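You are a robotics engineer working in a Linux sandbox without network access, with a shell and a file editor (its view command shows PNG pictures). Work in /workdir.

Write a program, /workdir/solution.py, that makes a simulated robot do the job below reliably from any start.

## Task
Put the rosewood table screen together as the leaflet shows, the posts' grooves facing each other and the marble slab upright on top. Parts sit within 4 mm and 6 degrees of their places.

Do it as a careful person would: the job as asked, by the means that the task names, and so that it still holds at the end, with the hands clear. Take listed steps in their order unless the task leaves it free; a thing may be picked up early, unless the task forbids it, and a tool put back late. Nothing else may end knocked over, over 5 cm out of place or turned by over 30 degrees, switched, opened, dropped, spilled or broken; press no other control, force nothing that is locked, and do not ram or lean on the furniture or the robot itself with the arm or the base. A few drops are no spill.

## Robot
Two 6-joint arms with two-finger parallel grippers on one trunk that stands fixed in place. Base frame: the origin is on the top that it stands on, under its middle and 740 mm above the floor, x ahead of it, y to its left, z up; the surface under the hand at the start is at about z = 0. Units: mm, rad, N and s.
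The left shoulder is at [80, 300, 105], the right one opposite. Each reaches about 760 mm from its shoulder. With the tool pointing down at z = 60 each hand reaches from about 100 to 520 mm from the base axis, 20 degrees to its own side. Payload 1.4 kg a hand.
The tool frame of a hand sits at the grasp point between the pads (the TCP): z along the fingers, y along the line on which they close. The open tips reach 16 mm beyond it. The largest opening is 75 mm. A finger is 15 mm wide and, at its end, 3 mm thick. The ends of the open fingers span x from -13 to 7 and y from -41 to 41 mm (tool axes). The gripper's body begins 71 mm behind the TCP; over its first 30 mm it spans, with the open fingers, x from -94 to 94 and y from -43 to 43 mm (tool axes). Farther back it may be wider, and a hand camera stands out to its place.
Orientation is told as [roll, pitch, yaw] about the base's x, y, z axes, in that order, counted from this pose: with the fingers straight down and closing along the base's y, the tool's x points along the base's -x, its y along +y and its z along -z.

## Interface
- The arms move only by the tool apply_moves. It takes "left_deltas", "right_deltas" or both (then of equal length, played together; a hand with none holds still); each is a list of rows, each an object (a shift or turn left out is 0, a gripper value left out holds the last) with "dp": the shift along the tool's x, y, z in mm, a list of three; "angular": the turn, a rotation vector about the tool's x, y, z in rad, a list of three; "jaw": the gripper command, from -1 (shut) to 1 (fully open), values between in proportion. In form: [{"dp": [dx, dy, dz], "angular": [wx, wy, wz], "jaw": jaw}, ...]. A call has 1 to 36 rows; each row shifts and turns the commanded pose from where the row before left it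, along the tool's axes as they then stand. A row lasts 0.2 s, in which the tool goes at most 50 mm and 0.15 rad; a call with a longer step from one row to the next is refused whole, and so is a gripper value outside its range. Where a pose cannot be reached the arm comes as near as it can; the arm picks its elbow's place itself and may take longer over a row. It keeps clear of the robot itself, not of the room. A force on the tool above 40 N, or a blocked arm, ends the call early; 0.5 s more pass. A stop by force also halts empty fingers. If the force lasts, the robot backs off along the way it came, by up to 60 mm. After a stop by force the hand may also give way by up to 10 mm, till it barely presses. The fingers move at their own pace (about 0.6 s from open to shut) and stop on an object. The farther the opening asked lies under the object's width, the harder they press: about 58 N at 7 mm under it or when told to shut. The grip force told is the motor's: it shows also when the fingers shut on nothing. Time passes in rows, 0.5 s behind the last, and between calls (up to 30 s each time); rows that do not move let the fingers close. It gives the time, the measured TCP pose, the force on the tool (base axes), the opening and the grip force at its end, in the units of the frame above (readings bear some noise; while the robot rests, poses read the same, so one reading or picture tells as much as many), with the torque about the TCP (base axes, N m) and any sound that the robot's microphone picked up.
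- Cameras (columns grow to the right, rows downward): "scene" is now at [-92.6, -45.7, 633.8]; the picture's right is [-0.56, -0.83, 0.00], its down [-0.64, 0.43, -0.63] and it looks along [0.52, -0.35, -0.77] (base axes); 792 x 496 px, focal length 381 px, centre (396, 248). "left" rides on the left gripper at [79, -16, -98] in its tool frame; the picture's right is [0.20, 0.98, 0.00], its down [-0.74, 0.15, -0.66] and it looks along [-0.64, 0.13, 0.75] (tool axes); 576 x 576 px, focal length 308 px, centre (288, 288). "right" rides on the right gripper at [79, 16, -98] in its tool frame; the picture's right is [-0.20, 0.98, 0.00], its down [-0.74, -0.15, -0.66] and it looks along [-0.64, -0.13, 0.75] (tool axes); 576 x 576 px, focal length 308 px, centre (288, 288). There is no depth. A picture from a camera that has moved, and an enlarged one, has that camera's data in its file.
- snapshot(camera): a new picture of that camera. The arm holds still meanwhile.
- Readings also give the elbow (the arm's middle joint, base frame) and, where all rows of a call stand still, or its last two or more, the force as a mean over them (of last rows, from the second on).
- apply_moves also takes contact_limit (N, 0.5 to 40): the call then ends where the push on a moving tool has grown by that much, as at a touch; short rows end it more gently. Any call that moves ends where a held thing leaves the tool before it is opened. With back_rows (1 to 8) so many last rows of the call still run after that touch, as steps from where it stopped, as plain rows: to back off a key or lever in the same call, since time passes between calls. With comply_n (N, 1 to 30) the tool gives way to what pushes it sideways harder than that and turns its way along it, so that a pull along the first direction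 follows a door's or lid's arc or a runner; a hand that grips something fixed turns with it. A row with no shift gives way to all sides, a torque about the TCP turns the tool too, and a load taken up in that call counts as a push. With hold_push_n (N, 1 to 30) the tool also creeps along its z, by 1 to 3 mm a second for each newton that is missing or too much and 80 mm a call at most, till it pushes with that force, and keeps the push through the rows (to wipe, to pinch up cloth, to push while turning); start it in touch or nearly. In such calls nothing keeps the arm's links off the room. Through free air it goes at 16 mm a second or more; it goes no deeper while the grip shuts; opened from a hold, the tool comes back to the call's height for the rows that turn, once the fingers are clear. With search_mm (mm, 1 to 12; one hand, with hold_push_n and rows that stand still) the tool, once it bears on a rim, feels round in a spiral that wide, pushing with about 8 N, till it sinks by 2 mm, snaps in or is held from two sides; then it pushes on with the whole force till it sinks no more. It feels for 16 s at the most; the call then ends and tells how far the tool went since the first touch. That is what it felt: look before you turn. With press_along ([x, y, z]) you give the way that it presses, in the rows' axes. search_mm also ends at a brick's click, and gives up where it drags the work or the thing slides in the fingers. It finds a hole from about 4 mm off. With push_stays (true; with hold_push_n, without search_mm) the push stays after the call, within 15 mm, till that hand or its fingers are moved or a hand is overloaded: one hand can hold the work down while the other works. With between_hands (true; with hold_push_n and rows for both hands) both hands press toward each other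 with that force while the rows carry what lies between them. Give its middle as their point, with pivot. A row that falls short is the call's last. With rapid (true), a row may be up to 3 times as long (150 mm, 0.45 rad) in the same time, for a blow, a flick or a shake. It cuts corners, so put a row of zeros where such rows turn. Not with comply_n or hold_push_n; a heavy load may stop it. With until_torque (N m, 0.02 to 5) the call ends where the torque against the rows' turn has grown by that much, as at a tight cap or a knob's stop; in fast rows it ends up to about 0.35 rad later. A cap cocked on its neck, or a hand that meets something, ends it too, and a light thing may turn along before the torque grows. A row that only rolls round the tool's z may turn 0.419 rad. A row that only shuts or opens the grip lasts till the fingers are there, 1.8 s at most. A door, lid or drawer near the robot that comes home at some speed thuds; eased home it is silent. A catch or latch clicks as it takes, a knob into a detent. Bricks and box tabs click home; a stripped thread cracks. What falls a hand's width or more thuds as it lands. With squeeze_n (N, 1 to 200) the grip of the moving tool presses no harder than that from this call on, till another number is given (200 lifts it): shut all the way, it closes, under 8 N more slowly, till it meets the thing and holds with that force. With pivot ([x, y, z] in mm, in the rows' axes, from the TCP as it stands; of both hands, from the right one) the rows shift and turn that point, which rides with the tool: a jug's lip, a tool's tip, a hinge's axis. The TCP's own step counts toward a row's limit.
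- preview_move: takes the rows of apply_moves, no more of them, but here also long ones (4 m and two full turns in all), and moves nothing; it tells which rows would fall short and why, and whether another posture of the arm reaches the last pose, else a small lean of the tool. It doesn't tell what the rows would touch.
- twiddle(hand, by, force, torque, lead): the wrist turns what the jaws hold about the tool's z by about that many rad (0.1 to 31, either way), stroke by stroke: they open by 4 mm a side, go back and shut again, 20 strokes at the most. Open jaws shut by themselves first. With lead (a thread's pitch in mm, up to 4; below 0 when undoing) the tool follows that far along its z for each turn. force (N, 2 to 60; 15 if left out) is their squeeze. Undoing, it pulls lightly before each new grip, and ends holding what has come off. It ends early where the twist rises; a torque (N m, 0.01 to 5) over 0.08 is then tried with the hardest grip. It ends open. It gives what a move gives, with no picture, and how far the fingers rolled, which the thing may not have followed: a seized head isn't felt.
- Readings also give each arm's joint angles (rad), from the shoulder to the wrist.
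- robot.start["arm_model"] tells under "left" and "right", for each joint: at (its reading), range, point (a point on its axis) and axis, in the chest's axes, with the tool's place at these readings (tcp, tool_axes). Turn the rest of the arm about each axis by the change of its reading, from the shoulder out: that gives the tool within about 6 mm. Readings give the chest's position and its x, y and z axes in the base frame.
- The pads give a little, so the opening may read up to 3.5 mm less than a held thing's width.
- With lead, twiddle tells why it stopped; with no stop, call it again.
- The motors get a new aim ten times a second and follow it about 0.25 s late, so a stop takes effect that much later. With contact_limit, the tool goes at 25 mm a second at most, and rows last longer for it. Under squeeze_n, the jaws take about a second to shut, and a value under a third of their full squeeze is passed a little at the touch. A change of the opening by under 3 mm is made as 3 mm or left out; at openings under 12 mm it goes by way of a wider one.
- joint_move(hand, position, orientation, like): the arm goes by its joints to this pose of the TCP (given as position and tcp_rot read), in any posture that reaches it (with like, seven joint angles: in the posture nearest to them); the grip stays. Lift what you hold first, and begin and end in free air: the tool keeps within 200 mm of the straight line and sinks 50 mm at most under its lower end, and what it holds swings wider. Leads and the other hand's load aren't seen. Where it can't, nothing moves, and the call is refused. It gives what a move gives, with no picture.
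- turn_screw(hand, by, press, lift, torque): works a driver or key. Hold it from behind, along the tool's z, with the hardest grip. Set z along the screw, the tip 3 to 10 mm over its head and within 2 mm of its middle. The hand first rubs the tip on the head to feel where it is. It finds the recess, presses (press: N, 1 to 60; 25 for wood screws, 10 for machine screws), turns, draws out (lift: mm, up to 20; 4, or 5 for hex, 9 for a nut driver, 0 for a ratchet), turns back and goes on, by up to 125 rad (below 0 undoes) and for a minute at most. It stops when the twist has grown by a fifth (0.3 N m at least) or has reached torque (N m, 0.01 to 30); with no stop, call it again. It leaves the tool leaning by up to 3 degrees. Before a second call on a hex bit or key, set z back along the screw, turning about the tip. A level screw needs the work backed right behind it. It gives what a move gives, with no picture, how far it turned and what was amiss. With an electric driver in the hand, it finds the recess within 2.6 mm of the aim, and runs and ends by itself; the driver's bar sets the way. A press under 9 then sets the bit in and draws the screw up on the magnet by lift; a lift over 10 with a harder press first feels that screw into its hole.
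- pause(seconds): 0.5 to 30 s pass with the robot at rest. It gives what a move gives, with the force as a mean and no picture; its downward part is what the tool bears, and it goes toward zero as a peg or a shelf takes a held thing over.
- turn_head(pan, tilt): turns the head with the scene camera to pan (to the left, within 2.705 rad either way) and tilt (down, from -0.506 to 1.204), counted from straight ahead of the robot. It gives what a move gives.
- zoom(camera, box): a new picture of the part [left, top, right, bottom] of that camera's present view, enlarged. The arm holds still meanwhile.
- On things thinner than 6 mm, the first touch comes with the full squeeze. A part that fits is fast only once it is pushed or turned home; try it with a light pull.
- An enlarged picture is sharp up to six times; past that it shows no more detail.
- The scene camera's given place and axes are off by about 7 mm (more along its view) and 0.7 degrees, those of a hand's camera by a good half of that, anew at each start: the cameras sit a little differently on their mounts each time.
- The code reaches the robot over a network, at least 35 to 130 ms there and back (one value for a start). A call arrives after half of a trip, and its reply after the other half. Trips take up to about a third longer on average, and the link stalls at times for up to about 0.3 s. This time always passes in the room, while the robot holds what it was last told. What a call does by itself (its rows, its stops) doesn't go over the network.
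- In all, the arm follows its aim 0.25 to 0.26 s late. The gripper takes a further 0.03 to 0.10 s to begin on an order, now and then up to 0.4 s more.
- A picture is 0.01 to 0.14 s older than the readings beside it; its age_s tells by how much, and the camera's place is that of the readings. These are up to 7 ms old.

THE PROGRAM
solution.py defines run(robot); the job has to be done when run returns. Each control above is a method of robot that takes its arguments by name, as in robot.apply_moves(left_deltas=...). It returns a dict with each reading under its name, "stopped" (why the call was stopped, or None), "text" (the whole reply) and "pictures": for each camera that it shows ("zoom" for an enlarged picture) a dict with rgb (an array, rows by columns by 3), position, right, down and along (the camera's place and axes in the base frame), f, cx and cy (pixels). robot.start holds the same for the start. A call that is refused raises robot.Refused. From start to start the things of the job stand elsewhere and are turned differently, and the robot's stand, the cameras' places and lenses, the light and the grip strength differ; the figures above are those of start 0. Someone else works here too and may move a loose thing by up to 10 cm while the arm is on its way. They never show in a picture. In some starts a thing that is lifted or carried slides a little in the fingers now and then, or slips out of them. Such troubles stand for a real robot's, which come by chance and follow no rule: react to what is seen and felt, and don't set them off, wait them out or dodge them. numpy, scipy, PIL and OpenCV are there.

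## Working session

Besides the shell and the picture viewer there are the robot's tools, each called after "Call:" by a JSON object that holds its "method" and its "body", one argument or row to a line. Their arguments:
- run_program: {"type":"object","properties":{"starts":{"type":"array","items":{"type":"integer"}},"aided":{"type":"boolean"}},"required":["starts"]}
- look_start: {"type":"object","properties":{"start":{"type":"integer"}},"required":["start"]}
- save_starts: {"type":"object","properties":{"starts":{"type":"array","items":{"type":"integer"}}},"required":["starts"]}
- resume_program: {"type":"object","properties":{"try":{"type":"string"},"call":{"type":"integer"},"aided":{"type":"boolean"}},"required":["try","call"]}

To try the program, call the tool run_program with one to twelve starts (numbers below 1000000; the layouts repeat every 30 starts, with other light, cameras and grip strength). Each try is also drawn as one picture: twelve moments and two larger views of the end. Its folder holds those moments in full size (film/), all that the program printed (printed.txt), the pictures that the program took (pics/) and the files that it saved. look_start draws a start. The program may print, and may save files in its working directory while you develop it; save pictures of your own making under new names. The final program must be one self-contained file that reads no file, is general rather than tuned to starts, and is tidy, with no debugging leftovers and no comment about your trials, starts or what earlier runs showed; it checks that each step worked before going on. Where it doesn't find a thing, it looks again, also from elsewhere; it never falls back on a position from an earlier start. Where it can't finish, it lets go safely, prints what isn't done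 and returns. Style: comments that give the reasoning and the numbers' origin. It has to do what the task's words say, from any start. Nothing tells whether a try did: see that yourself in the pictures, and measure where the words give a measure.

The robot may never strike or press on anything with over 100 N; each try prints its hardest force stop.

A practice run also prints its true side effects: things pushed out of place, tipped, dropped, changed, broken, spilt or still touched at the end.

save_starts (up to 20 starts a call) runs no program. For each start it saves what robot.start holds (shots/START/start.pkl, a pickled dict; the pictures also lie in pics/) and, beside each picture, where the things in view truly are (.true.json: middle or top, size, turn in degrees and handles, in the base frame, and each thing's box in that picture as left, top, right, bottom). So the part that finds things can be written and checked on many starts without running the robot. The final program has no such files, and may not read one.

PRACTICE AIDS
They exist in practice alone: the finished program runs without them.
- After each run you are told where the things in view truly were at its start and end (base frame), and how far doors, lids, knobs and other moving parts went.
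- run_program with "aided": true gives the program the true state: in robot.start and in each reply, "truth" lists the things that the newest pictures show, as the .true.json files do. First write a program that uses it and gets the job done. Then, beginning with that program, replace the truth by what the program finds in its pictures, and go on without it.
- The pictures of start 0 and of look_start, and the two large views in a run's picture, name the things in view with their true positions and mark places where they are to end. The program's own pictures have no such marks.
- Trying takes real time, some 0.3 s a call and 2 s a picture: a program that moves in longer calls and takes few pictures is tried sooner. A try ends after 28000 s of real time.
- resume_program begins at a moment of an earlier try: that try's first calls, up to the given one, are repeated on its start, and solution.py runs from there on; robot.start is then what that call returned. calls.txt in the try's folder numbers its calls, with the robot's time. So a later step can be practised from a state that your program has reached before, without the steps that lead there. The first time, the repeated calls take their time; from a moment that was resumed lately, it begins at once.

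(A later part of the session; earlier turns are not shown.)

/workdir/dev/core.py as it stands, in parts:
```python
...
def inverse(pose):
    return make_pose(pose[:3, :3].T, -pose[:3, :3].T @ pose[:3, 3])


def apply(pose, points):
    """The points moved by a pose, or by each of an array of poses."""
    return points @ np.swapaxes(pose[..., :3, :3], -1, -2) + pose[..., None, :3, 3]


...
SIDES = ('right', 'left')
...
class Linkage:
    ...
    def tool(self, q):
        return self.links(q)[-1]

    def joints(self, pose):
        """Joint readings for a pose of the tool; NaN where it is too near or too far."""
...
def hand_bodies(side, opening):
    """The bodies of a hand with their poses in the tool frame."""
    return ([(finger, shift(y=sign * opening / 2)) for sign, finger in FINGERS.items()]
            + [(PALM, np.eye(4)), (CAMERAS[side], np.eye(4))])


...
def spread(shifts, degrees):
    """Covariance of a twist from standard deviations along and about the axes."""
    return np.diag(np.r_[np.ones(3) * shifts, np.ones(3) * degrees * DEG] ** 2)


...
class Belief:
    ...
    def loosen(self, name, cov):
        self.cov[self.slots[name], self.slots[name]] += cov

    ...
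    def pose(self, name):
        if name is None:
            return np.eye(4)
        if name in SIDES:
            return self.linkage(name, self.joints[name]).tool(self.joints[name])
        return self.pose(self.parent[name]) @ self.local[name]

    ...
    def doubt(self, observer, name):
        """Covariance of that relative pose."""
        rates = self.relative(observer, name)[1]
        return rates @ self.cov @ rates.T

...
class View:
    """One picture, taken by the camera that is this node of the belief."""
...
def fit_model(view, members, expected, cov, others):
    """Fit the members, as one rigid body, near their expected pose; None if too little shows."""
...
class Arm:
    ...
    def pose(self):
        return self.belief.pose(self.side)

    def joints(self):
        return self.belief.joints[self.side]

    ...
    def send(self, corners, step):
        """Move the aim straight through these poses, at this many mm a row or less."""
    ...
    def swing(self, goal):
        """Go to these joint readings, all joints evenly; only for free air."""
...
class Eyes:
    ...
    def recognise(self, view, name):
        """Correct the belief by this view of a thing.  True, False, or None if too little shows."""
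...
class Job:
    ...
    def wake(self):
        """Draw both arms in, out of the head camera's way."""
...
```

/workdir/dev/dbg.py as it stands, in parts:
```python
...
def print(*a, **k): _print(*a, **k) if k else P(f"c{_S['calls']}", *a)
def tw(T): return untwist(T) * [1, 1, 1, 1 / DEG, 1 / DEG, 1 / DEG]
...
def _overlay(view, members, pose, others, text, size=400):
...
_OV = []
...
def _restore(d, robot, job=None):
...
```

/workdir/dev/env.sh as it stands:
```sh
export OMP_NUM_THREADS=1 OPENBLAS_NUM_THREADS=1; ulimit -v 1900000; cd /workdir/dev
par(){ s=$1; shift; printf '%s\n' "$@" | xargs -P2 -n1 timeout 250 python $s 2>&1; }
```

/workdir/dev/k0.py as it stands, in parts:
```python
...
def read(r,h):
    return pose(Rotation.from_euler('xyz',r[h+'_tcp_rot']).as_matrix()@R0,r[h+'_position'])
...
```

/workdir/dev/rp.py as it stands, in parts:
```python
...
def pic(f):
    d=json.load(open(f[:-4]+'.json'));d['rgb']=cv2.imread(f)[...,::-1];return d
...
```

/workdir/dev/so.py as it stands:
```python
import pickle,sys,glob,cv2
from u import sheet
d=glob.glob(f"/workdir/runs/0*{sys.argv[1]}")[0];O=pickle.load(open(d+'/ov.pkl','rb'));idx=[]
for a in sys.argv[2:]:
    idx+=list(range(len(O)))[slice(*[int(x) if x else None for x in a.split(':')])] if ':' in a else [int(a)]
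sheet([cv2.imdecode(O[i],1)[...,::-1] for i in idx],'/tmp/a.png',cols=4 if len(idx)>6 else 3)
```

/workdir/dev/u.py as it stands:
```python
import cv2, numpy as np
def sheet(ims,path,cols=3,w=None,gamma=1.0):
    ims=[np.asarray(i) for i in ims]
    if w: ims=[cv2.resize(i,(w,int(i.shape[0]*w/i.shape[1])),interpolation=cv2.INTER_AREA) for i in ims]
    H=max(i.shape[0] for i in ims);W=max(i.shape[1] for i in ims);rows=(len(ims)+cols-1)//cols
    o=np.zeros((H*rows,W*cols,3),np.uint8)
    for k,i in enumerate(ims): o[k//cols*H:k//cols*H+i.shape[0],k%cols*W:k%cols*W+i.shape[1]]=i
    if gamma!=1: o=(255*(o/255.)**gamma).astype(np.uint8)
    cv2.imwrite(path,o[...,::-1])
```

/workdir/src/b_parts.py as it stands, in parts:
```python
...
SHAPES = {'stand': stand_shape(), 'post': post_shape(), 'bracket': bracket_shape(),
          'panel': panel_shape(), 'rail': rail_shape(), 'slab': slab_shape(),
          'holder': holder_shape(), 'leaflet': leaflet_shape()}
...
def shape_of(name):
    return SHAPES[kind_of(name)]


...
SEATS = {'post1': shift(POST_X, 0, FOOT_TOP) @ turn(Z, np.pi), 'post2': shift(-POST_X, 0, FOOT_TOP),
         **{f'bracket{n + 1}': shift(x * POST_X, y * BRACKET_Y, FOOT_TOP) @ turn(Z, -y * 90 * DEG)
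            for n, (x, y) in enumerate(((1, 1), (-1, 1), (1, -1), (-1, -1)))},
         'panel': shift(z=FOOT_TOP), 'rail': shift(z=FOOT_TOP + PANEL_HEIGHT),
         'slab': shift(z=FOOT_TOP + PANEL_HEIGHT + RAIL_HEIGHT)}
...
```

```bash
cd /workdir/dev; . ./env.sh; ./lg 19_start8 352 447 | head -120; ls ../runs/019_start8 ../runs/019_start8/film
```

```text
[353] fit 156 c353 r panel True 0.63/0.66 sh0.39 f 489 [0. 0.2 0.1 0. -0. 0.1]
[353] fit 157 c353 r stand True 0.40/0.38 sh0.32 f 489 [-0.3 -0.7 0.6 -0.1 -0. -0.1]
[354] line to [280.3 -214. 204.6] miss [1.4 -0.5 4.1] F [1.7 0.8 1.8] w 7.0
[355] fit 158 c355 r panel True 0.66/0.68 sh0.39 f 491 [0. 0.1 0.1 0. -0.1 0.1]
[355] fit 159 c355 r stand True 0.39/0.40 sh0.35 f 491 [0.1 0.2 0.3 -0. -0. 0.1]
[358] settled [0.9 0.3 -0.4] rot [0. 0. 0.1] F [1. 1.1 1.7]
[359] fit 160 c359 s stand True 0.45/0.45 sh0.43 f 1032 [0.3 0.2 0.1 0. 0. 0. ]
[360] fit 161 c360 r panel True 0.63/0.67 sh0.39 f 492 [-0. 0.1 0.2 0. -0.1 0.1]
[360] fit 162 c360 r stand True 0.40/0.41 sh0.38 f 492 [-0.8 -0.1 0.2 -0.1 0. 0.1]
[361] settled [-0.4 0.8 0.5] rot [0.1 0.2 -0.2] F [1.1 1. 2.1]
[362] line to [280.3 -213.7 185.6] miss [-0. -0. -0.1] F [1.9 0.7 1.9] w 7.0
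[363] line to [280.3 -213.7 170.7] miss [-1. 0.1 -0.1] F [2.2 1. 1.2] w 7.0
[364] line to [280.3 -213.7 155.9] miss [-0.8 -0.7 0.1] F [1.6 -0.6 0.1] w 7.0
[365] line to [280.3 -213.7 140.9] miss [-0.3 0.2 0.8] F [1.9 1. 1.4] w 7.0
[366] line to [280.3 -213.7 125.1] miss [-0.8 0. -0.4] F [1.3 0. 1.4] w 7.0
[367] line to [280.3 -213.7 110.7] miss [-0.8 0.2 -0.4] F [0.4 -0.3 0.6] w 7.0
[368] line to [280.3 -213.7 96.2] miss [-0.8 -0.3 -1.4] F [0.1 0.1 0.7] w 7.0
[369] line to [280.3 -213.7 82.7] miss [-0.9 0.7 -2. ] F [0.3 -0.3 1.3] w 7.0
[370] line to [280.3 -213.7 71.1] miss [-0.8 0.6 -2.6] F [0. 0.6 0.4] w 7.0
[371] line to [281.1 -214.3 73.7] miss [-0.2 0.3 -0.2] F [3.2 0.9 0.6] w 7.0
[372] jaw 20 -> 19.9
[373] line to [281.1 -214.3 93.7] miss [4.5 2.2 9.5] F [1. 0.4 -2.1] w 19.9
[374] line to [281.1 -214.3 129.7] miss [2.7 1.8 8.7] F [-0.9 0.6 -2. ] w 19.9
[375] fit 163 c375 r stand True 0.31/0.31 sh0.39 f 431 [0. -0.8 0.3 0. 0. -0.1]
[375] fit 164 c375 r panel True 0.40/0.45 sh0.15 f 431 [-0. 0.2 -0.5 -0. 0. 0.3]
[375] ## c375 676s plan(0s) rail:r -> rail tilt 30 drop 0
[376] jaw 34 -> 34.0
[380] fit 165 c380 r rail True 0.52/0.53 sh1.00 f 628 [-0.6 -0.1 0.1 -0. -0.1 -0.1]
[381] line to [116.3 -118.5 42.9] miss [1.5 1.6 3.2] F [-1.3 0.2 0.6] w 34.0
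[382] fit 166 c382 r rail True 0.48/0.48 sh1.00 f 621 [-0.2 0.3 0. 0. -0. 0.1]
[384] settled [0.5 0.5 -0.3] rot [-0.1 -0.1 0.1] F [0.2 0.5 1.2]
[385] line to [116.2 -118.7 20.9] miss [-0.5 -0.8 -0.7] F [0.3 -0.1 0.1] w 34.0
[386] jaw 0.0 -> 16.9
[387] line to [117. -118.3 46.7] miss [3.3 2.6 10.4] F [0.4 -0.6 -1.3] w 16.9
[388] line to [117. -118.3 54.7] miss [3.1 2.9 10.1] F [0.5 0.4 -1.8] w 16.9
[389] fit 167 c389 r rail True 0.62/0.61 sh0.65 f 590 [3.5 -0.1 -0.2 0. -0.4 0.2]
[393] fit 168 c393 r rail True 0.74/0.75 sh0.65 f 464 [0.3 0. 0. 0.1 -0.2 0. ]
[393] fit 169 c393 r stand True 0.34/0.34 sh0.29 f 464 [-0.1 -0.6 0.5 -0.1 -0.1 -0. ]
[394] line to [287.2 -216. 187.8] miss [3.5 -0.8 3.2] F [1.3 0.6 1.3] w 16.9
[395] fit 170 c395 r rail True 0.76/0.75 sh0.64 f 466 [0.1 -0. -0.1 0.1 0.1 -0. ]
[395] fit 171 c395 r stand True 0.33/0.33 sh0.27 f 466 [0.1 -0.1 0.2 0. -0. 0.1]
[397] settled [0. 0.5 0.4] rot [0.1 0. -0.1] F [2.1 2. 1.5]
[398] fit 172 c398 s stand True 0.45/0.45 sh0.35 f 1118 [0.4 0.6 0.1 0. 0. -0. ]
[399] fit 173 c399 r rail True 0.76/0.75 sh0.65 f 451 [0.1 -0. -0.1 0.1 -0. -0. ]
[399] fit 174 c399 r stand True 0.33/0.33 sh0.29 f 451 [-0.3 -0.3 0. -0. 0. -0.1]
[400] settled [0.1 0.1 -0.5] rot [0.1 0.1 -0.1] F [-0.5 0.4 0.3]
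[401] line to [287.7 -215.7 168.9] miss [-1.3 0.3 -4.7] F [0.9 0.5 4.2] w 16.9
[402] line to [287.7 -215.7 173.7] miss [0.7 0.1 1.9] F [0.2 0. 2.9] w 16.9
[402] ## rub 2.5 [-1.6 0.1 -86.5] -> [0.7 0.1 -84.6]
[403] line to [287.7 -215.7 171.9] miss [0.5 0.3 1. ] F [2. 0.9 3.9] w 16.9
[403] ## rub 3.0 [0.7 0.1 -84.6] -> [0.5 0.3 -83.6]
[404] line to [287.7 -215.7 155.9] miss [-3.9 1. -11.4] F [-0.3 0.8 8.5] w 16.9
[405] line to [287.7 -215.7 167.9] miss [0.1 0.5 2.2] F [0.3 0.7 1.8] w 16.9
[405] ## rub 3.5 [-4.7 1. -80.6] -> [0.1 0.6 -78.4]
[406] line to [287.7 -215.7 165.7] miss [-0.1 0.7 -0.4] F [0.3 1.9 4.8] w 16.9
[406] ## rub 4.5 [0.1 0.6 -78.4] -> [-0.1 0.8 -78.9]
[407] line to [287.7 -215.7 166.1] miss [-0. 0.4 -0. ] F [0.2 1.8 3. ] w 16.9
[407] ## rub 4.5 [-0.1 0.8 -78.9] -> [-0.2 0.5 -79. ]
[408] line to [287.7 -215.7 166.2] miss [0.6 0.4 0.3] F [0. 0.7 2.2] w 16.9
[408] ## rub 6.0 [-0.2 0.5 -79. ] -> [0.6 0.5 -78.7]
[409] line to [287.7 -215.7 166. ] miss [0.8 -0.1 0.3] F [0.1 0.7 3.1] w 16.9
[409] ## rub 6.0 [0.6 0.5 -78.7] -> [0.8 0. -78.4]
[409] ## c409 The rail does not go home.
[410] line to [286.9 -215.6 184.9] miss [3.1 1.2 9.4] F [1.2 1.1 0.9] w 16.9
[411] line to [286.9 -215.6 200.9] miss [4.1 1. 7.6] F [-1.4 -0.4 -2.5] w 16.9
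[412] fit 175 c412 r rail True 0.25/0.73 sh0.66 f 686 [-1.5 0.2 -0.5 0.1 6.4 0.1]
[414] fit 176 c414 r rail True 0.71/0.71 sh0.66 f 408 [-0.2 0. 0. 0. -0. -0. ]
[414] fit 177 c414 r stand True 0.41/0.34 sh0.32 f 408 [-0.6 0.1 0. -0. 0. 0. ]
[415] line to [286.8 -215.4 186.8] miss [1.8 0. 4.4] F [1.7 0.7 0.4] w 16.9
[416] fit 178 c416 r rail True 0.69/0.71 sh0.66 f 402 [-0. 0. 0.1 0. -0.1 -0. ]
[416] fit 179 c416 r stand True 0.38/0.33 sh0.28 f 402 [-0.3 0.1 0.2 0.1 -0. -0. ]
[419] settled [-0.5 0.1 1.3] rot [0. -0.1 0.1] F [-0.1 0.7 1.5]
[420] fit 180 c420 s stand True 0.46/0.46 sh0.31 f 1118 [0.4 0.1 0.1 0. 0. 0.1]
[421] fit 181 c421 r rail True 0.70/0.71 sh0.66 f 398 [0. 0. -0. 0. -0.1 0. ]
[421] fit 182 c421 r stand False 0.29/0.38 sh0.30 f 398 [0.1 -1. 0.2 0.1 -0. -0.4]
[422] fit 183 c422 s stand True 0.45/0.45 sh0.32 f 1150 [-0.1 0.2 0.1 -0. 0. 0.1]
[423] settled [-0.6 0.2 0.7] rot [-0. 0. -0.] F [0.8 1.1 1.6]
[424] line to [287.1 -215.4 167.8] miss [-1.4 -0.7 -4.8] F [0.4 0.8 4.3] w 16.9
[425] line to [287.1 -215.4 172.8] miss [0.4 -0.2 1.3] F [-0.2 0.9 2.4] w 16.9
[425] ## rub 2.5 [-1.7 -0.9 -86.6] -> [0.4 -0.2 -85.2]
[426] line to [287.1 -215.4 171.4] miss [0.3 -0.5 -0.1] F [0.4 -0.3 3.5] w 16.9
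[426] ## rub 3.0 [0.4 -0.2 -85.2] -> [0.4 -0.4 -85.3]
[427] line to [287.1 -215.4 171.5] miss [0.2 0. -0. ] F [0.5 0.6 3.7] w 16.9
[427] ## rub 3.5 [0.4 -0.4 -85.3] -> [0.3 0.1 -85.3]
[428] line to [287.1 -215.4 171.5] miss [0.6 -0.3 0. ] F [1.7 1.7 3.5] w 16.9
[428] ## rub 4.5 [0.3 0.1 -85.3] -> [0.7 -0.2 -85.2]
[429] line to [287.1 -215.4 171.5] miss [0.7 -0.5 0. ] F [0.1 -0.2 3.6] w 16.9
[429] ## rub 4.5 [0.7 -0.2 -85.2] -> [0.8 -0.4 -85.1]
[430] line to [287.1 -215.4 171.4] miss [1.3 -0.3 0.2] F [0.9 1.5 3.8] w 16.9
[430] ## rub 6.0 [0.8 -0.4 -85.1] -> [1.5 -0.2 -84.9]
[431] line to [287.1 -215.4 171.1] miss [1.1 -0.4 0.1] F [1. 1.8 3.9] w 16.9
[431] ## rub 6.0 [1.5 -0.2 -84.9] -> [1.3 -0.3 -84.7]
[431] ## c431 The rail does not go home.
[432] line to [286. -215. 184.] miss [1.6 1.2 10.1] F [-0.4 -0.2 -1.5] w 16.9
[433] line to [286. -215. 200.] miss [1.7 0.6 7.9] F [0.3 -1. -2. ] w 16.9
[434] fit 184 c434 r rail True 0.77/0.76 sh0.66 f 759 [-0.1 0. -0. -0. 0.1 -0. ]
[438] fit 185 c438 r rail True 0.52/0.48 sh0.66 f 762 [-0.1 0. 0. -0. -0. -0. ]
[439] line to [117.6 -121.3 48.9] miss [-1.1 -0.1 4.1] F [-0.6 -0.1 1.2] w 16.9
[440] fit 186 c440 r rail True 0.55/0.54 sh0.66 f 762 [-0. 0. 0. -0. 0. -0.]
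[441] settled [-1.5 -0.8 3.5] rot [-0.8 -0.1 0.7] F [-0.2 0.1 1.1]
[442] line to [117.6 -121.3 17.6] miss [-1.8 -2.5 -2.6] F [-1.6 -1.4 5.7] w 16.9
[443] line to [119.4 -118.8 20.1] miss [-0.1 -0.1 -0.1] F [-1.2 -0.5 3.9] w 16.9
[444] jaw 34 -> 33.9
[445] line to [119.4 -118.8 40.1] miss [0.6 1.1 9.9] F [0.3 -0.2 -2.5] w 33.9
[446] line to [119.4 -118.8 60.1] miss [1.4 2.1 10. ] F [1.7 -1.2 -2.5] w 33.9
[447] fit 187 c447 r rail True 0.44/0.44 sh1.00 f 608 [0.7 -3. -0.2 0. 0. -0.2]
[447] ## c447 Trouble: the rail had to be put back.
../runs/019_start8:
calls.txt
film
film.png
log.txt
obs.pkl
ov.pkl
pics
printed.txt
solution.py
state_102.pkl
state_133.pkl
state_165.pkl
state_198.pkl
state_212.pkl
state_244.pkl
state_278.pkl
state_303.pkl
state_32.pkl
state_337.pkl
state_375.pkl
state_453.pkl
state_47.pkl
state_71.pkl

../runs/019_start8/film:
00_0s.png
01_15s.png
02_62s.png
03_87s.png
04_128s.png
05_179s.png
06_254s.png
07_322s.png
08_405s.png
09_501s.png
10_692s.png
11_777s.png
```

```bash
cd /workdir/dev; . ./env.sh; python so.py 19_start8 170:174 175 180:184; ls ../runs/019_start8/pics | tail -30 | tr '\n' ' '
```

```text
437_zoom.json 437_zoom.png 438_zoom.json 438_zoom.png 452_zoom.json 452_zoom.png 454_zoom.json 454_zoom.png 456_zoom.json 456_zoom.png 460_zoom.json 460_zoom.png 461_zoom.json 461_zoom.png 462_zoom.json 462_zoom.png 475_zoom.json 475_zoom.png 479_zoom.json 479_zoom.png 481_zoom.json 481_zoom.png 488_zoom.json 488_zoom.png 493_zoom.json 493_zoom.png 494_zoom.json 494_zoom.png 495_zoom.json 495_zoom.png 
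```

View /tmp/a.png

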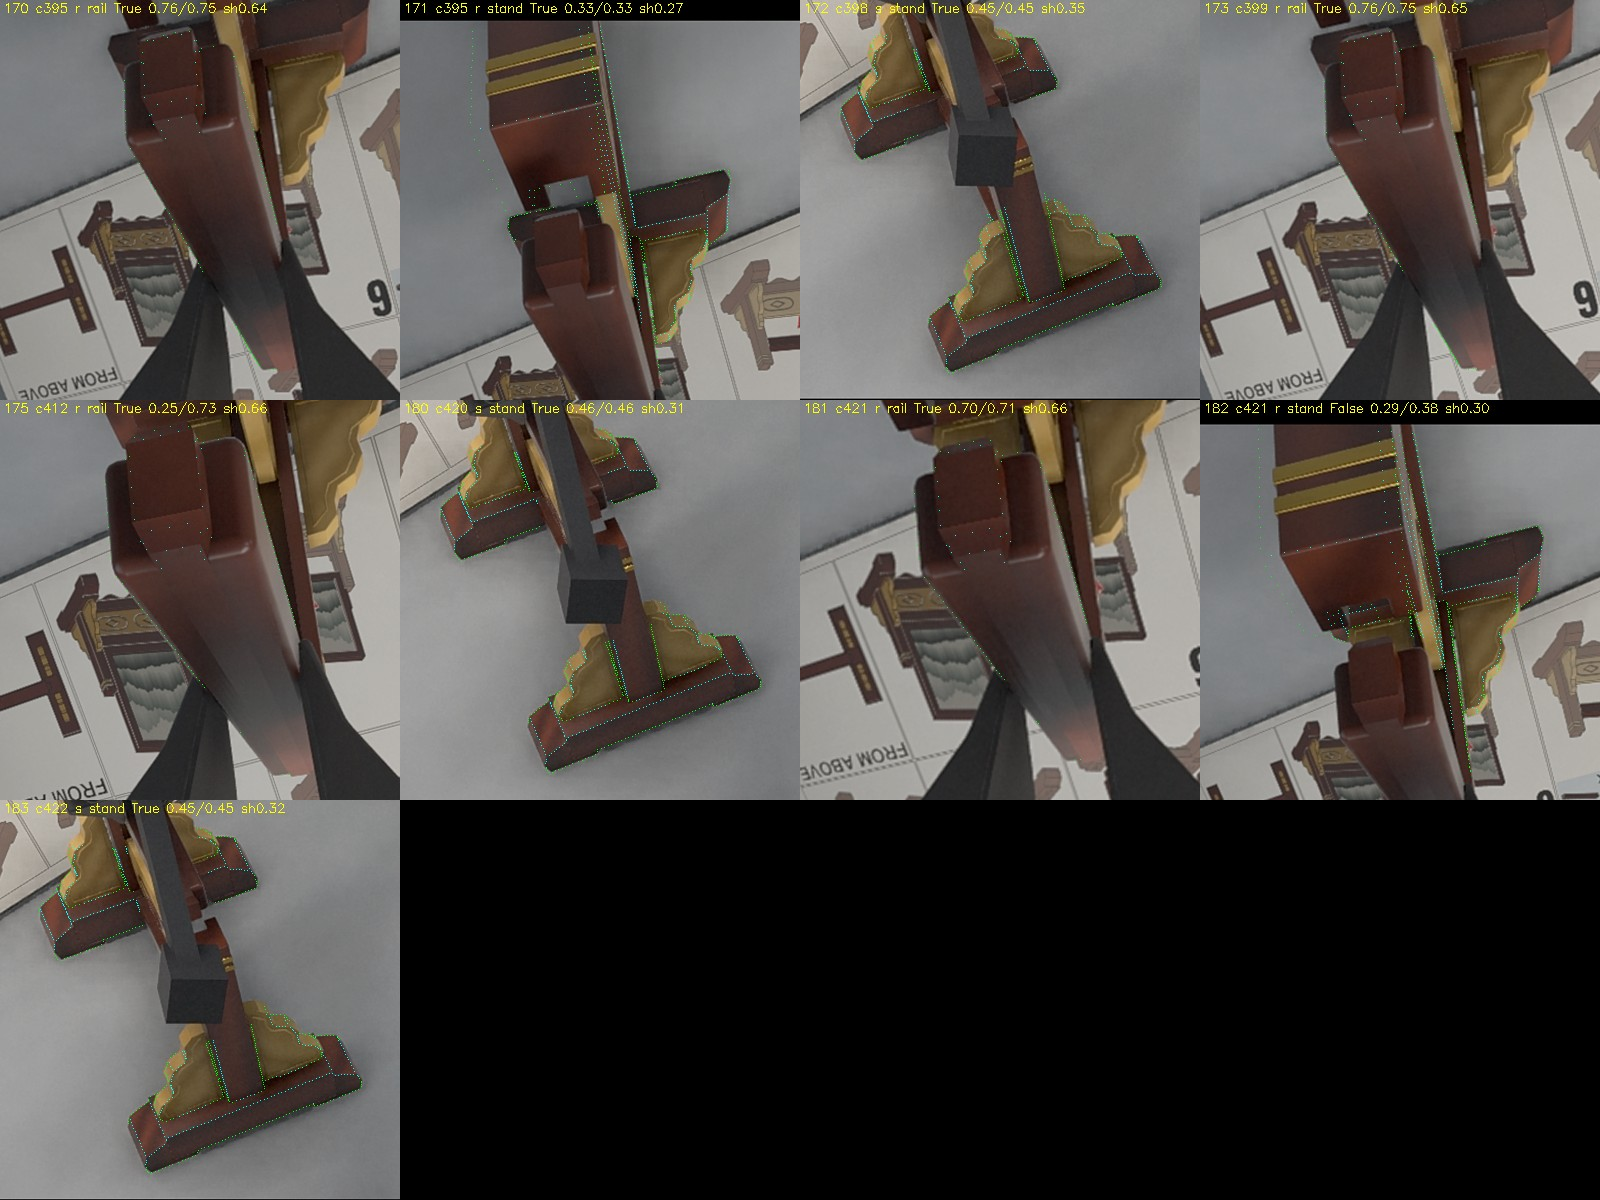

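```bash
cd /workdir/dev; . ./env.sh; cat build.py; cat > x_fric.py <<'EOF'
def run(robot):
    np.set_printoptions(precision=0, suppress=True, linewidth=200)
    job = Job(robot); job.wake()
    for side in SIDES[:1]:
        arm = job.arms[side]
        for q in ([0, -0.35, 1.4, 1.4, 0, 0], [0.3, 0.3, 1.3, 0.6, 0.4, 0.5], [-0.2, 0.0, 1.9, 0.3, -0.5, -0.8]):
            q = np.array(q); arm.aim_known = False; arm.swing(q); out = []
            for s in (1, -1, 1, -1):
                arm.send([arm.nominal.tool(q + 0.04 * s)], 3.0); out.append((q + 0.04 * s - arm.joints()) * 1000)
            out = np.array(out)
            print(side[0], 'z', round(arm.pose()[2, 3]), 'd', (out[0::2] - out[1::2]).mean(0) / 2, 'bias', out.mean(0))
EOF
python build.py x_fric.py
```

```text
import glob,sys,base64,zlib
src=''.join(open(f).read() for f in sorted(glob.glob('/workdir/src/[a-z]_*.py'))).rstrip()+'\n'
open('/workdir/dev/core.py','w').write(src)
if len(sys.argv)>1:
    extra=''
    for f in sys.argv[1:]:
        if f.endswith('.py'): extra+='\n'+open('/workdir/dev/'+f).read()
        elif f.endswith('.pkl'): extra+='\nSTATE=%r\n'%base64.b64encode(zlib.compress(open(f,'rb').read())).decode()
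        elif '=' in f: extra+='\nOPT.update(%s)\n'%f
    open('/workdir/solution.py','w').write(src+extra)
```

Call:
{"method": "run_program", "body": {
  "starts": [1,8,9,20]
}}

```text
start 1: the program ran to its end; ended at 86 s after 26 calls; force stops 0; side effects: none; picture: runs/020_start1/film.png
truly, at the start (base frame, mm): screen stand middle [229.0, -199.0, 14.0], turned -82.0 degrees; grooved post middle [340.0, -385.0, 9.0], turned 86.0 degrees; grooved post middle [280.0, -416.0, 9.0], turned 79.0 degrees; carved bracket middle [145.0, 70.0, 46.0], turned -146.0 degrees; carved bracket middle [167.0, 37.0, 46.0], turned -146.0 degrees; carved bracket middle [190.0, 4.0, 46.0], turned -146.0 degrees; carved bracket middle [212.0, -29.0, 46.0], turned -146.0 degrees; carved panel middle [218.0, 48.0, 25.0], turned -56.0 degrees; cross rail middle [120.0, -441.0, 8.0], turned 80.0 degrees; marble slab middle [256.0, 74.0, 89.0], turned -56.0 degrees; small block middle [378.0, 275.0, 11.0], turned 10.0 degrees; large cap block middle [413.0, 360.0, 18.0], turned -82.0 degrees; small block middle [388.0, 210.0, 11.0], turned -76.0 degrees; small block middle [306.0, 307.0, 11.0], turned -87.0 degrees; leaflet middle [548.0, -311.0, 133.0], turned -109.0 degrees; small block middle [306.0, 239.0, 11.0], turned -99.0 degrees
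truly, at the end (base frame, mm): screen stand middle [229.0, -199.0, 14.0], turned -82.0 degrees; grooved post middle [340.0, -385.0, 9.0], turned 86.0 degrees; grooved post middle [280.0, -416.0, 9.0], turned 79.0 degrees; carved bracket middle [145.0, 70.0, 46.0], turned -146.0 degrees; carved bracket middle [167.0, 37.0, 46.0], turned -146.0 degrees; carved bracket middle [190.0, 4.0, 46.0], turned -146.0 degrees; carved bracket middle [212.0, -29.0, 46.0], turned -146.0 degrees; carved panel middle [218.0, 48.0, 25.0], turned -56.0 degrees; cross rail middle [120.0, -441.0, 8.0], turned 80.0 degrees; marble slab middle [256.0, 74.0, 89.0], turned -56.0 degrees; leaflet middle [551.0, -312.0, 133.0], turned -108.0 degrees; small block middle [306.0, 307.0, 11.0], turned -87.0 degrees; small block middle [238.0, 307.0, 11.0], turned 5.0 degrees; small block middle [306.0, 239.0, 11.0], turned -99.0 degrees; small block middle [238.0, 239.0, 11.0], turned -102.0 degrees; small block middle [306.0, 375.0, 11.0], turned -6.0 degrees
r z 333 d [-1.  3.  6.  7.  5.  6.] bias [ 3.  2. -3.  0. -2. -2.]
r z 265 d [ 4. 12.  3.  6.  5.  6.] bias [-1. -1. -2.  0.  3.  1.]
r z 212 d [ 7. 16. 11. 16. 11.  7.] bias [ 2.  9. -1. 16.  7.  0.]

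start 8: the program ran to its end; ended at 85 s after 26 calls; force stops 0; side effects: none; picture: runs/020_start8/film.png
truly, at the start (base frame, mm): screen stand middle [273.0, -202.0, 14.0], turned 74.0 degrees; grooved post middle [174.0, -445.0, 9.0], turned 62.0 degrees; grooved post middle [390.0, -440.0, 9.0], turned 94.0 degrees; carved bracket middle [306.0, 103.0, 46.0], turned -178.0 degrees; carved bracket middle [307.0, 63.0, 46.0], turned -178.0 degrees; carved bracket middle [308.0, 23.0, 46.0], turned -178.0 degrees; carved bracket middle [309.0, -17.0, 46.0], turned -178.0 degrees; carved panel middle [355.0, 44.0, 25.0], turned -88.0 degrees; cross rail middle [116.0, -108.0, 8.0], turned -68.0 degrees; marble slab middle [401.0, 46.0, 89.0], turned -88.0 degrees; small block middle [378.0, 275.0, 11.0], turned 10.0 degrees; large cap block middle [413.0, 360.0, 18.0], turned -82.0 degrees; leaflet middle [532.0, -305.0, 133.0], turned -89.0 degrees; small block middle [388.0, 210.0, 11.0], turned -76.0 degrees; small block middle [306.0, 307.0, 11.0], turned -87.0 degrees; small block middle [306.0, 239.0, 11.0], turned -99.0 degrees
truly, at the end (base frame, mm): screen stand middle [273.0, -202.0, 14.0], turned 74.0 degrees; grooved post middle [174.0, -445.0, 9.0], turned 62.0 degrees; grooved post middle [390.0, -440.0, 9.0], turned 94.0 degrees; carved bracket middle [306.0, 103.0, 46.0], turned -178.0 degrees; carved bracket middle [307.0, 63.0, 46.0], turned -178.0 degrees; carved bracket middle [308.0, 23.0, 46.0], turned -178.0 degrees; carved bracket middle [309.0, -17.0, 46.0], turned -178.0 degrees; carved panel middle [355.0, 44.0, 25.0], turned -88.0 degrees; cross rail middle [116.0, -108.0, 8.0], turned -68.0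 degrees; marble slab middle [401.0, 46.0, 89.0], turned -88.0 degrees; leaflet middle [544.0, -301.0, 133.0], turned -92.0 degrees; small block middle [306.0, 307.0, 11.0], turned -87.0 degrees; small block middle [238.0, 307.0, 11.0], turned 5.0 degrees; small block middle [306.0, 239.0, 11.0], turned -99.0 degrees; small block middle [306.0, 375.0, 11.0], turned -6.0 degrees; small block middle [238.0, 239.0, 11.0], turned -102.0 degrees
r z 335 d [1. 4. 4. 6. 6. 7.] bias [ 1. -0. -2. -1. -1. -1.]
r z 268 d [ 3. 17.  4. 10.  6.  5.] bias [-1.  2.  2.  3.  2. -1.]
r z 214 d [4. 8. 6. 0. 4. 4.] bias [ 1.  1. -7.  4. -1. -3.]

start 9: the program ran to its end; ended at 86 s after 26 calls; force stops 0; side effects: none; picture: runs/020_start9/film.png
truly, at the start (base frame, mm): screen stand middle [201.0, -191.0, 14.0], turned 83.0 degrees; grooved post middle [162.0, -377.0, 9.0], turned 84.0 degrees; grooved post middle [252.0, -406.0, 9.0], turned 81.0 degrees; carved bracket middle [263.0, 102.0, 46.0], turned 162.0 degrees; carved bracket middle [251.0, 64.0, 46.0], turned 162.0 degrees; carved bracket middle [239.0, 26.0, 46.0], turned 162.0 degrees; carved bracket middle [227.0, -12.0, 46.0], turned 162.0 degrees; carved panel middle [291.0, 30.0, 25.0], turned -108.0 degrees; cross rail middle [394.0, -279.0, 8.0], turned 136.0 degrees; marble slab middle [334.0, 16.0, 89.0], turned -108.0 degrees; small block middle [378.0, 325.0, 11.0], turned 10.0 degrees; small block middle [388.0, 260.0, 11.0], turned -76.0 degrees; small block middle [306.0, 289.0, 11.0], turned -99.0 degrees; small block middle [306.0, 357.0, 11.0], turned -87.0 degrees; large cap block middle [413.0, 410.0, 18.0], turned -82.0 degrees; small block middle [306.0, 425.0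, 11.0], turned -6.0 degrees
truly, at the end (base frame, mm): screen stand middle [201.0, -191.0, 14.0], turned 83.0 degrees; grooved post middle [162.0, -377.0, 9.0], turned 84.0 degrees; grooved post middle [252.0, -406.0, 9.0], turned 81.0 degrees; carved bracket middle [263.0, 102.0, 46.0], turned 162.0 degrees; carved bracket middle [251.0, 64.0, 46.0], turned 162.0 degrees; carved bracket middle [239.0, 26.0, 46.0], turned 162.0 degrees; carved bracket middle [227.0, -12.0, 46.0], turned 162.0 degrees; carved panel middle [291.0, 30.0, 25.0], turned -108.0 degrees; cross rail middle [394.0, -279.0, 8.0], turned 136.0 degrees; marble slab middle [334.0, 16.0, 89.0], turned -108.0 degrees; small block middle [306.0, 289.0, 11.0], turned -99.0 degrees; small block middle [238.0, 289.0, 11.0], turned -102.0 degrees; small block middle [306.0, 357.0, 11.0], turned -87.0 degrees; small block middle [238.0, 357.0, 11.0], turned 5.0 degrees; leaflet middle [609.0, -199.0, 133.0], turned -94.0 degrees; small block middle [378.0, 325.0, 11.0], turned 10.0 degrees
r z 335 d [3. 2. 6. 7. 5. 5.] bias [ 2.  2. -2.  2. -3. -4.]
r z 267 d [4. 8. 3. 3. 4. 5.] bias [-1. -3.  1. -4.  3. -2.]
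r z 212 d [5. 7. 8. 3. 5. 4.] bias [ 1.  1. -6.  5. -2. -0.]

start 20: the program ran to its end; ended at 85 s after 26 calls; force stops 0; side effects: none; picture: runs/020_start20/film.png
truly, at the start (base frame, mm): screen stand middle [357.0, -204.0, 14.0], turned 91.0 degrees; grooved post middle [162.0, -416.0, 9.0], turned 76.0 degrees; grooved post middle [250.0, -424.0, 9.0], turned 67.0 degrees; carved bracket middle [310.0, 91.0, 46.0], turned 169.0 degrees; carved bracket middle [302.0, 52.0, 46.0], turned 169.0 degrees; carved bracket middle [295.0, 12.0, 46.0], turned 169.0 degrees; carved bracket middle [287.0, -27.0, 46.0], turned 169.0 degrees; carved panel middle [345.0, 23.0, 25.0], turned -101.0 degrees; cross rail middle [414.0, -426.0, 8.0], turned -99.0 degrees; marble slab middle [391.0, 14.0, 89.0], turned -101.0 degrees; small block middle [378.0, 275.0, 11.0], turned 10.0 degrees; large cap block middle [413.0, 360.0, 18.0], turned -82.0 degrees; small block middle [388.0, 210.0, 11.0], turned -76.0 degrees; small block middle [306.0, 307.0, 11.0], turned -87.0 degrees; small block middle [306.0, 239.0, 11.0], turned -99.0 degrees; small block middle [306.0, 375.0, 11.0], turned -6.0 degrees
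truly, at the end (base frame, mm): screen stand middle [357.0, -204.0, 14.0], turned 91.0 degrees; grooved post middle [162.0, -416.0, 9.0], turned 76.0 degrees; grooved post middle [250.0, -424.0, 9.0], turned 67.0 degrees; carved bracket middle [310.0, 91.0, 46.0], turned 169.0 degrees; carved bracket middle [302.0, 52.0, 46.0], turned 169.0 degrees; carved bracket middle [295.0, 12.0, 46.0], turned 169.0 degrees; carved bracket middle [287.0, -27.0, 46.0], turned 169.0 degrees; carved panel middle [345.0, 23.0, 25.0], turned -101.0 degrees; cross rail middle [414.0, -426.0, 8.0], turned -99.0 degrees; marble slab middle [391.0, 14.0, 89.0], turned -101.0 degrees; leaflet middle [573.0, -216.0, 133.0], turned -90.0 degrees; small block middle [306.0, 307.0, 11.0], turned -87.0 degrees; small block middle [238.0, 307.0, 11.0], turned 5.0 degrees; small block middle [306.0, 239.0, 11.0], turned -99.0 degrees; small block middle [306.0, 375.0, 11.0], turned -6.0 degrees; small block middle [238.0, 239.0, 11.0], turned -102.0 degrees
r z 334 d [3. 3. 5. 6. 4. 3.] bias [ 2.  1. -1.  0. -2. -1.]
r z 271 d [ 4. 11.  2.  4.  3.  5.] bias [-0. -2.  2.  1. -0.  0.]
r z 213 d [4. 7. 5. 6. 6. 2.] bias [ 1. -0. -6.  2. -3. -4.]
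```

```bash
cd /workdir/dev; . ./env.sh; grep -E "^\[(375|453)\]   at (stand|post|panel)" ../runs/019_start8/log.txt; cat rp.py u.py; sed -n '395,402p' ../runs/019_start8/calls.txt | cut -c1-150; cat ../runs/019_start8/pics/437_zoom.json | head -c 400
```

```text
[375]   at panel [ 301.5 -219.8   46.6] rel [-0.   0.1 27.3 -0.1  0.   0.3]
[375]   at stand [ 301.4 -220.    13.8] rel [ 301.4 -220.     0.    -0.1   -0.   -15.3]
[375]   at post1 [ 377.6 -240.9   81.2] rel [ 78.1  -0.2  27.6   1.5  -0.1 178.4]
[375]   at post2 [ 225.7 -200.8   82. ] rel [-78.1  -0.7  28.5   1.    0.   -1.7]
import json,cv2,glob,pickle,numpy as np
def pic(f):
    d=json.load(open(f[:-4]+'.json'));d['rgb']=cv2.imread(f)[...,::-1];return d
def rundir(n): return glob.glob(f'/workdir/runs/{int(n):03d}_*')[0]
import cv2, numpy as np
def sheet(ims,path,cols=3,w=None,gamma=1.0):
    ims=[np.asarray(i) for i in ims]
    if w: ims=[cv2.resize(i,(w,int(i.shape[0]*w/i.shape[1])),interpolation=cv2.INTER_AREA) for i in ims]
    H=max(i.shape[0] for i in ims);W=max(i.shape[1] for i in ims);rows=(len(ims)+cols-1)//cols
    o=np.zeros((H*rows,W*cols,3),np.uint8)
    for k,i in enumerate(ims): o[k//cols*H:k//cols*H+i.shape[0],k%cols*W:k%cols*W+i.shape[1]]=i
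    if gamma!=1: o=(255*(o/255.)**gamma).astype(np.uint8)
    cv2.imwrite(path,o[...,::-1])
395 656.2 s zoom
396 658.3 s apply_moves
397 660.1 s apply_moves
398 660.2 s zoom
399 660.8 s zoom
400 663.1 s apply_moves
401 664.7 s apply_moves
402 668.9 s apply_moves
{"position": [-112.3, -40.7, 614.5], "right": [-0.6491, -0.7607, 0.0], "down": [-0.6949, 0.593, -0.4069], "along": [0.3095, -0.2641, -0.9135], "f": 1118.2, "cx": 599.2, "cy": 526.9, "age_s": 0.029}
```

```bash
cd /workdir/dev; . ./env.sh; cat > off.py <<'EOF'
import os,pickle,glob,json
os.chdir('/tmp')
exec(open('/workdir/dev/core.py').read()+open('/workdir/dev/dbg.py').read())
os.chdir('/workdir/dev')
from rp import pic
from u import sheet
def state(run,c):
    d=glob.glob(f'/workdir/runs/0*{run}')[0]
    return d,_restore(pickle.load(open(f'{d}/state_{c}.pkl','rb')),None)
def show(idx=None,cols=4): sheet([cv2.imdecode(o,1)[...,::-1] for o in (_OV if idx is None else [_OV[i] for i in idx])],'/tmp/a.png',cols=cols)
EOF
cat > o1.py <<'EOF'
from off import *
import off
d,j=state('19_start8',375);b=j.belief
for f in sorted(glob.glob(d+'/pics/4*_zoom.png')):
    p=pic(f)
    if p['position'][2]>500 and int(f.split('/')[-1][:3])<470:
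        d,j=state('19_start8',375);b=j.belief
        b.joints['right']=j.room.parked['right']
        v=View('scene camera',p)
        j.eyes.recognise(v,'stand')
        for n in ('post1','post2'):
            b.loosen(n,spread([.15,.15,.05],1.0));r=j.eyes.recognise(v,n)
            L_=b.local[n];print(f[-12:],p['f'],n,r,'top',(L_@[6.5,0,125,1])[:3],'sd',np.sqrt(b.doubt('stand',n).diagonal()[3:])*125,flush=True)
show([i for i in range(len(off._OV)) if i%3][:8])
EOF
python o1.py
```

```text
437_zoom.png 1118.2 post1 False top [ 73.8  -0.1 152.7] sd [2.2 3.1 2.6]
437_zoom.png 1118.2 post2 True top [-71.7   0.1 153.5] sd [0.3 0.4 1.6]
460_zoom.png 1118.5 post1 False top [ 73.8  -0.1 152.7] sd [2.2 3.1 2.6]
460_zoom.png 1118.5 post2 True top [-71.7   0.1 153.5] sd [0.4 0.4 1.6]
462_zoom.png 1150.5 post1 False top [ 73.8  -0.1 152.7] sd [2.2 3.1 2.6]
462_zoom.png 1150.5 post2 True top [-71.7   0.2 153.5] sd [0.4 0.4 1.6]
```

```bash
cd /workdir/dev; . ./env.sh; cat > o2.py <<'EOF'
from off import *
import off
d,j=state('19_start8',375);b=j.belief
O=pickle.load(open(d+'/obs.pkl','rb'))
ims=[]
for c,f in ((399,438),(421,461)):
    rail=[o for o in O if o['call']==c and o['name']=='rail'][0]['measured']
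    st=[o for o in O if o['call']in(c,c-5) and o['name']=='stand' and o['observer'][0]=='r'][-1]['measured']
    v=View('right camera',pic(f'{d}/pics/{f}_zoom.png'))
    others=[(SHAPES['rail'],rail,1.0)]+[(body,inverse(b.local['right camera'])@p,1.0) for body,p in hand_bodies('right',17)[:3]]
    print('old rail in stand',tw(inverse(st)@rail))
    mem=[(SHAPES['stand'],np.eye(4))]+[(shape_of(s),SEATS[s]) for s in SEATS if s not in('rail','slab')]
    F=fit_model(v,mem,st,spread(3,1.5),others);print('nominal',F.support,tw(inverse(F.pose)@rail))
    ims.append(off._overlay(v,mem,F.pose,others,'fam',600))
    m=[(SHAPES['post'],np.eye(4))]
    G=fit_model(v,m,F.pose@SEATS['post2'],spread(.3,1.0),others+[(shape_of(s),F.pose@SEATS[s],1.0) for s in('bracket2','bracket4','panel')]);print('post',G.support,tw(inverse(F.pose)@G.pose),'rail ends in post',apply(inverse(G.pose)@rail,np.array([[73.5,0,0],[-73.5,0,0]])))
    ims.append(off._overlay(v,m,G.pose,others,'post',600))
sheet(ims,'/tmp/a.png',cols=2)
EOF
python o2.py
```

```text
c375 old rail in stand [  0.1  -0.8 159.9   0.3  -0.1   0.1]
c375 nominal 0.3859618429971483 [  0.4  -0.9 159.6   0.4  -0.1   0.1]
c375 post 0.7366357634087538 [-78.    0.   27.3   0.1   0.1  -0.2] rail ends in post [[151.6   0.1 132.8]
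 [  4.6  -0.8 132.1]]
c375 old rail in stand [ -1.4  -0.3 161.9   0.3  -0.5   0.6]
c375 nominal 0.3376850494997826 [ -2.    1.9 158.2  -0.6  -0.9   0.6]
c375 post 0.4779640380659264 [-78.1   0.1  27.3  -0.7  -1.8  -0.5] rail ends in post [[153.7   2.5 127.3]
 [  6.7  -0.5 129.6]]
```

View /tmp/a.png

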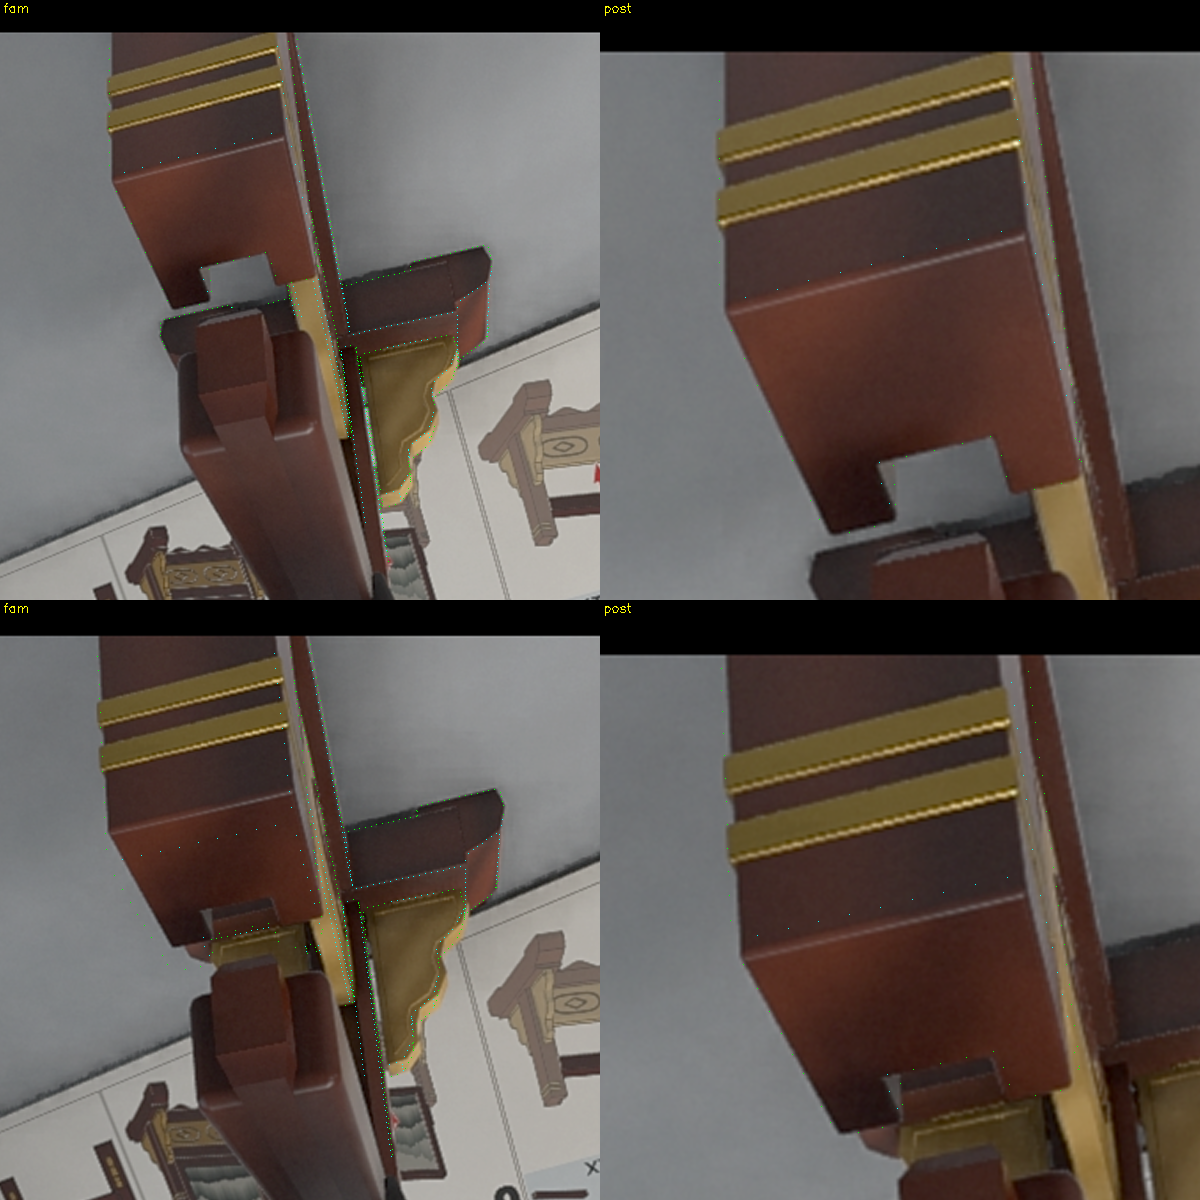

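```bash
cd /workdir/dev; . ./env.sh; grep -E "fit.* post[12] |at post" ../runs/019_start8/log.txt | cut -c1-130 | sed -E 's/ +/ /g' | awk -F'[][]' '$2+0>=95 && $2+0<=198' | grep -v "0.0 -0" | tail -32
```

```text
[102] fit 48 c102 r post1 True 0.58/0.67 sh0.87 f 308 [-0.4 0.2 0.2 -0. -1.3 -1.9]
[102] at post1 [ 378.5 -239.6 81. ] rel [ 78.1 -0.2 27.6 1.6 0. 178.3]
[102] at post2 [ 168.3 -444.2 9. ] rel [ 193.8 -397.2 9. 47.9 -80.5 47.8]
[106] fit 49 c106 r post2 True 0.56/0.56 sh0.84 f 602 [-0.3 0.6 0.2 0. 0. -0.2]
[108] fit 50 c108 r post2 True 0.50/0.49 sh0.79 f 564 [-0.1 -0. 0.3 0. 0. -0.1]
[115] fit 51 c115 r post2 True 0.62/0.60 sh0.47 f 450 [ 0. -0.2 1.4 -0.1 0. 0.1]
[118] fit 52 c118 r post2 True 0.43/0.46 sh0.47 f 382 [ 0. -0. 0.1 0. -0.1 0.1]
[120] fit 54 c120 r post2 True 0.45/0.44 sh0.47 f 384 [ 0.1 -0. -0. -0. -0.3 0.1]
[123] fit 56 c123 s post2 True 0.77/0.79 sh0.50 f 1142 [ 0.1 0.3 0.1 0.1 -0. 0. ]
[124] fit 58 c124 r post2 True 0.49/0.45 sh0.47 f 387 [ 0.1 -0. 0.1 0. -0. 0.1]
[133] fit 61 c133 r post2 True 0.71/0.72 sh0.45 f 412 [-0.2 0.1 0.1 0. -0.2 0. ]
[133] at post1 [ 380. -239.5 81.1] rel [ 78.1 -0.2 27.6 1.4 -0. 178.4]
[133] at post2 [ 228.7 -197.9 81.3] rel [-78. 0. 27.6 -0.1 -0.1 -90. ]
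[138] fit 63 c138 r post2 True 0.80/0.84 sh0.80 f 518 [-0.1 0. -0.1 0. 0.1 0.1]
[140] fit 65 c140 r post2 True 0.76/0.82 sh0.65 f 428 [-0. 0. -0. 0. 0. 0.]
[146] fit 66 c146 r post2 True 0.64/0.62 sh0.37 f 426 [ 0.2 0.4 0.2 -0.9 -0.1 0. ]
[150] fit 67 c150 r post2 True 0.56/0.66 sh0.35 f 362 [ 0.4 3.1 -1.4 -2. -0.1 -0.9]
[152] fit 69 c152 r post2 True 0.57/0.59 sh0.35 f 369 [ 0.1 0.6 -0.3 -0.5 -0. -0.4]
[155] fit 71 c155 s post2 True 0.53/0.60 sh0.18 f 1133 [-0. -2.8 1.1 2.2 0.1 -0.3]
[156] fit 73 c156 r post2 True 0.55/0.75 sh0.35 f 362 [ 0.1 2.7 -1. -2.2 0.2 -1.4]
[165] fit 76 c165 r post2 True 0.61/0.69 sh0.87 f 471 [-0.1 -0.8 0.9 1.1 0. -1.9]
[165] at post1 [ 379.1 -238.8 81.1] rel [ 78.1 -0.2 27.6 1.5 -0.1 178.4]
[165] at post2 [ 226.4 -201.6 82.1] rel [-78.1 -0.6 28.5 1. 0. -1.7]
[198] at post1 [ 378.6 -239.6 81. ] rel [ 78.1 -0.2 27.6 1.5 -0.1 178.4]
[198] at post2 [ 225.5 -204.4 82.1] rel [-78.1 -0.7 28.5 1. 0. -1.7]
```

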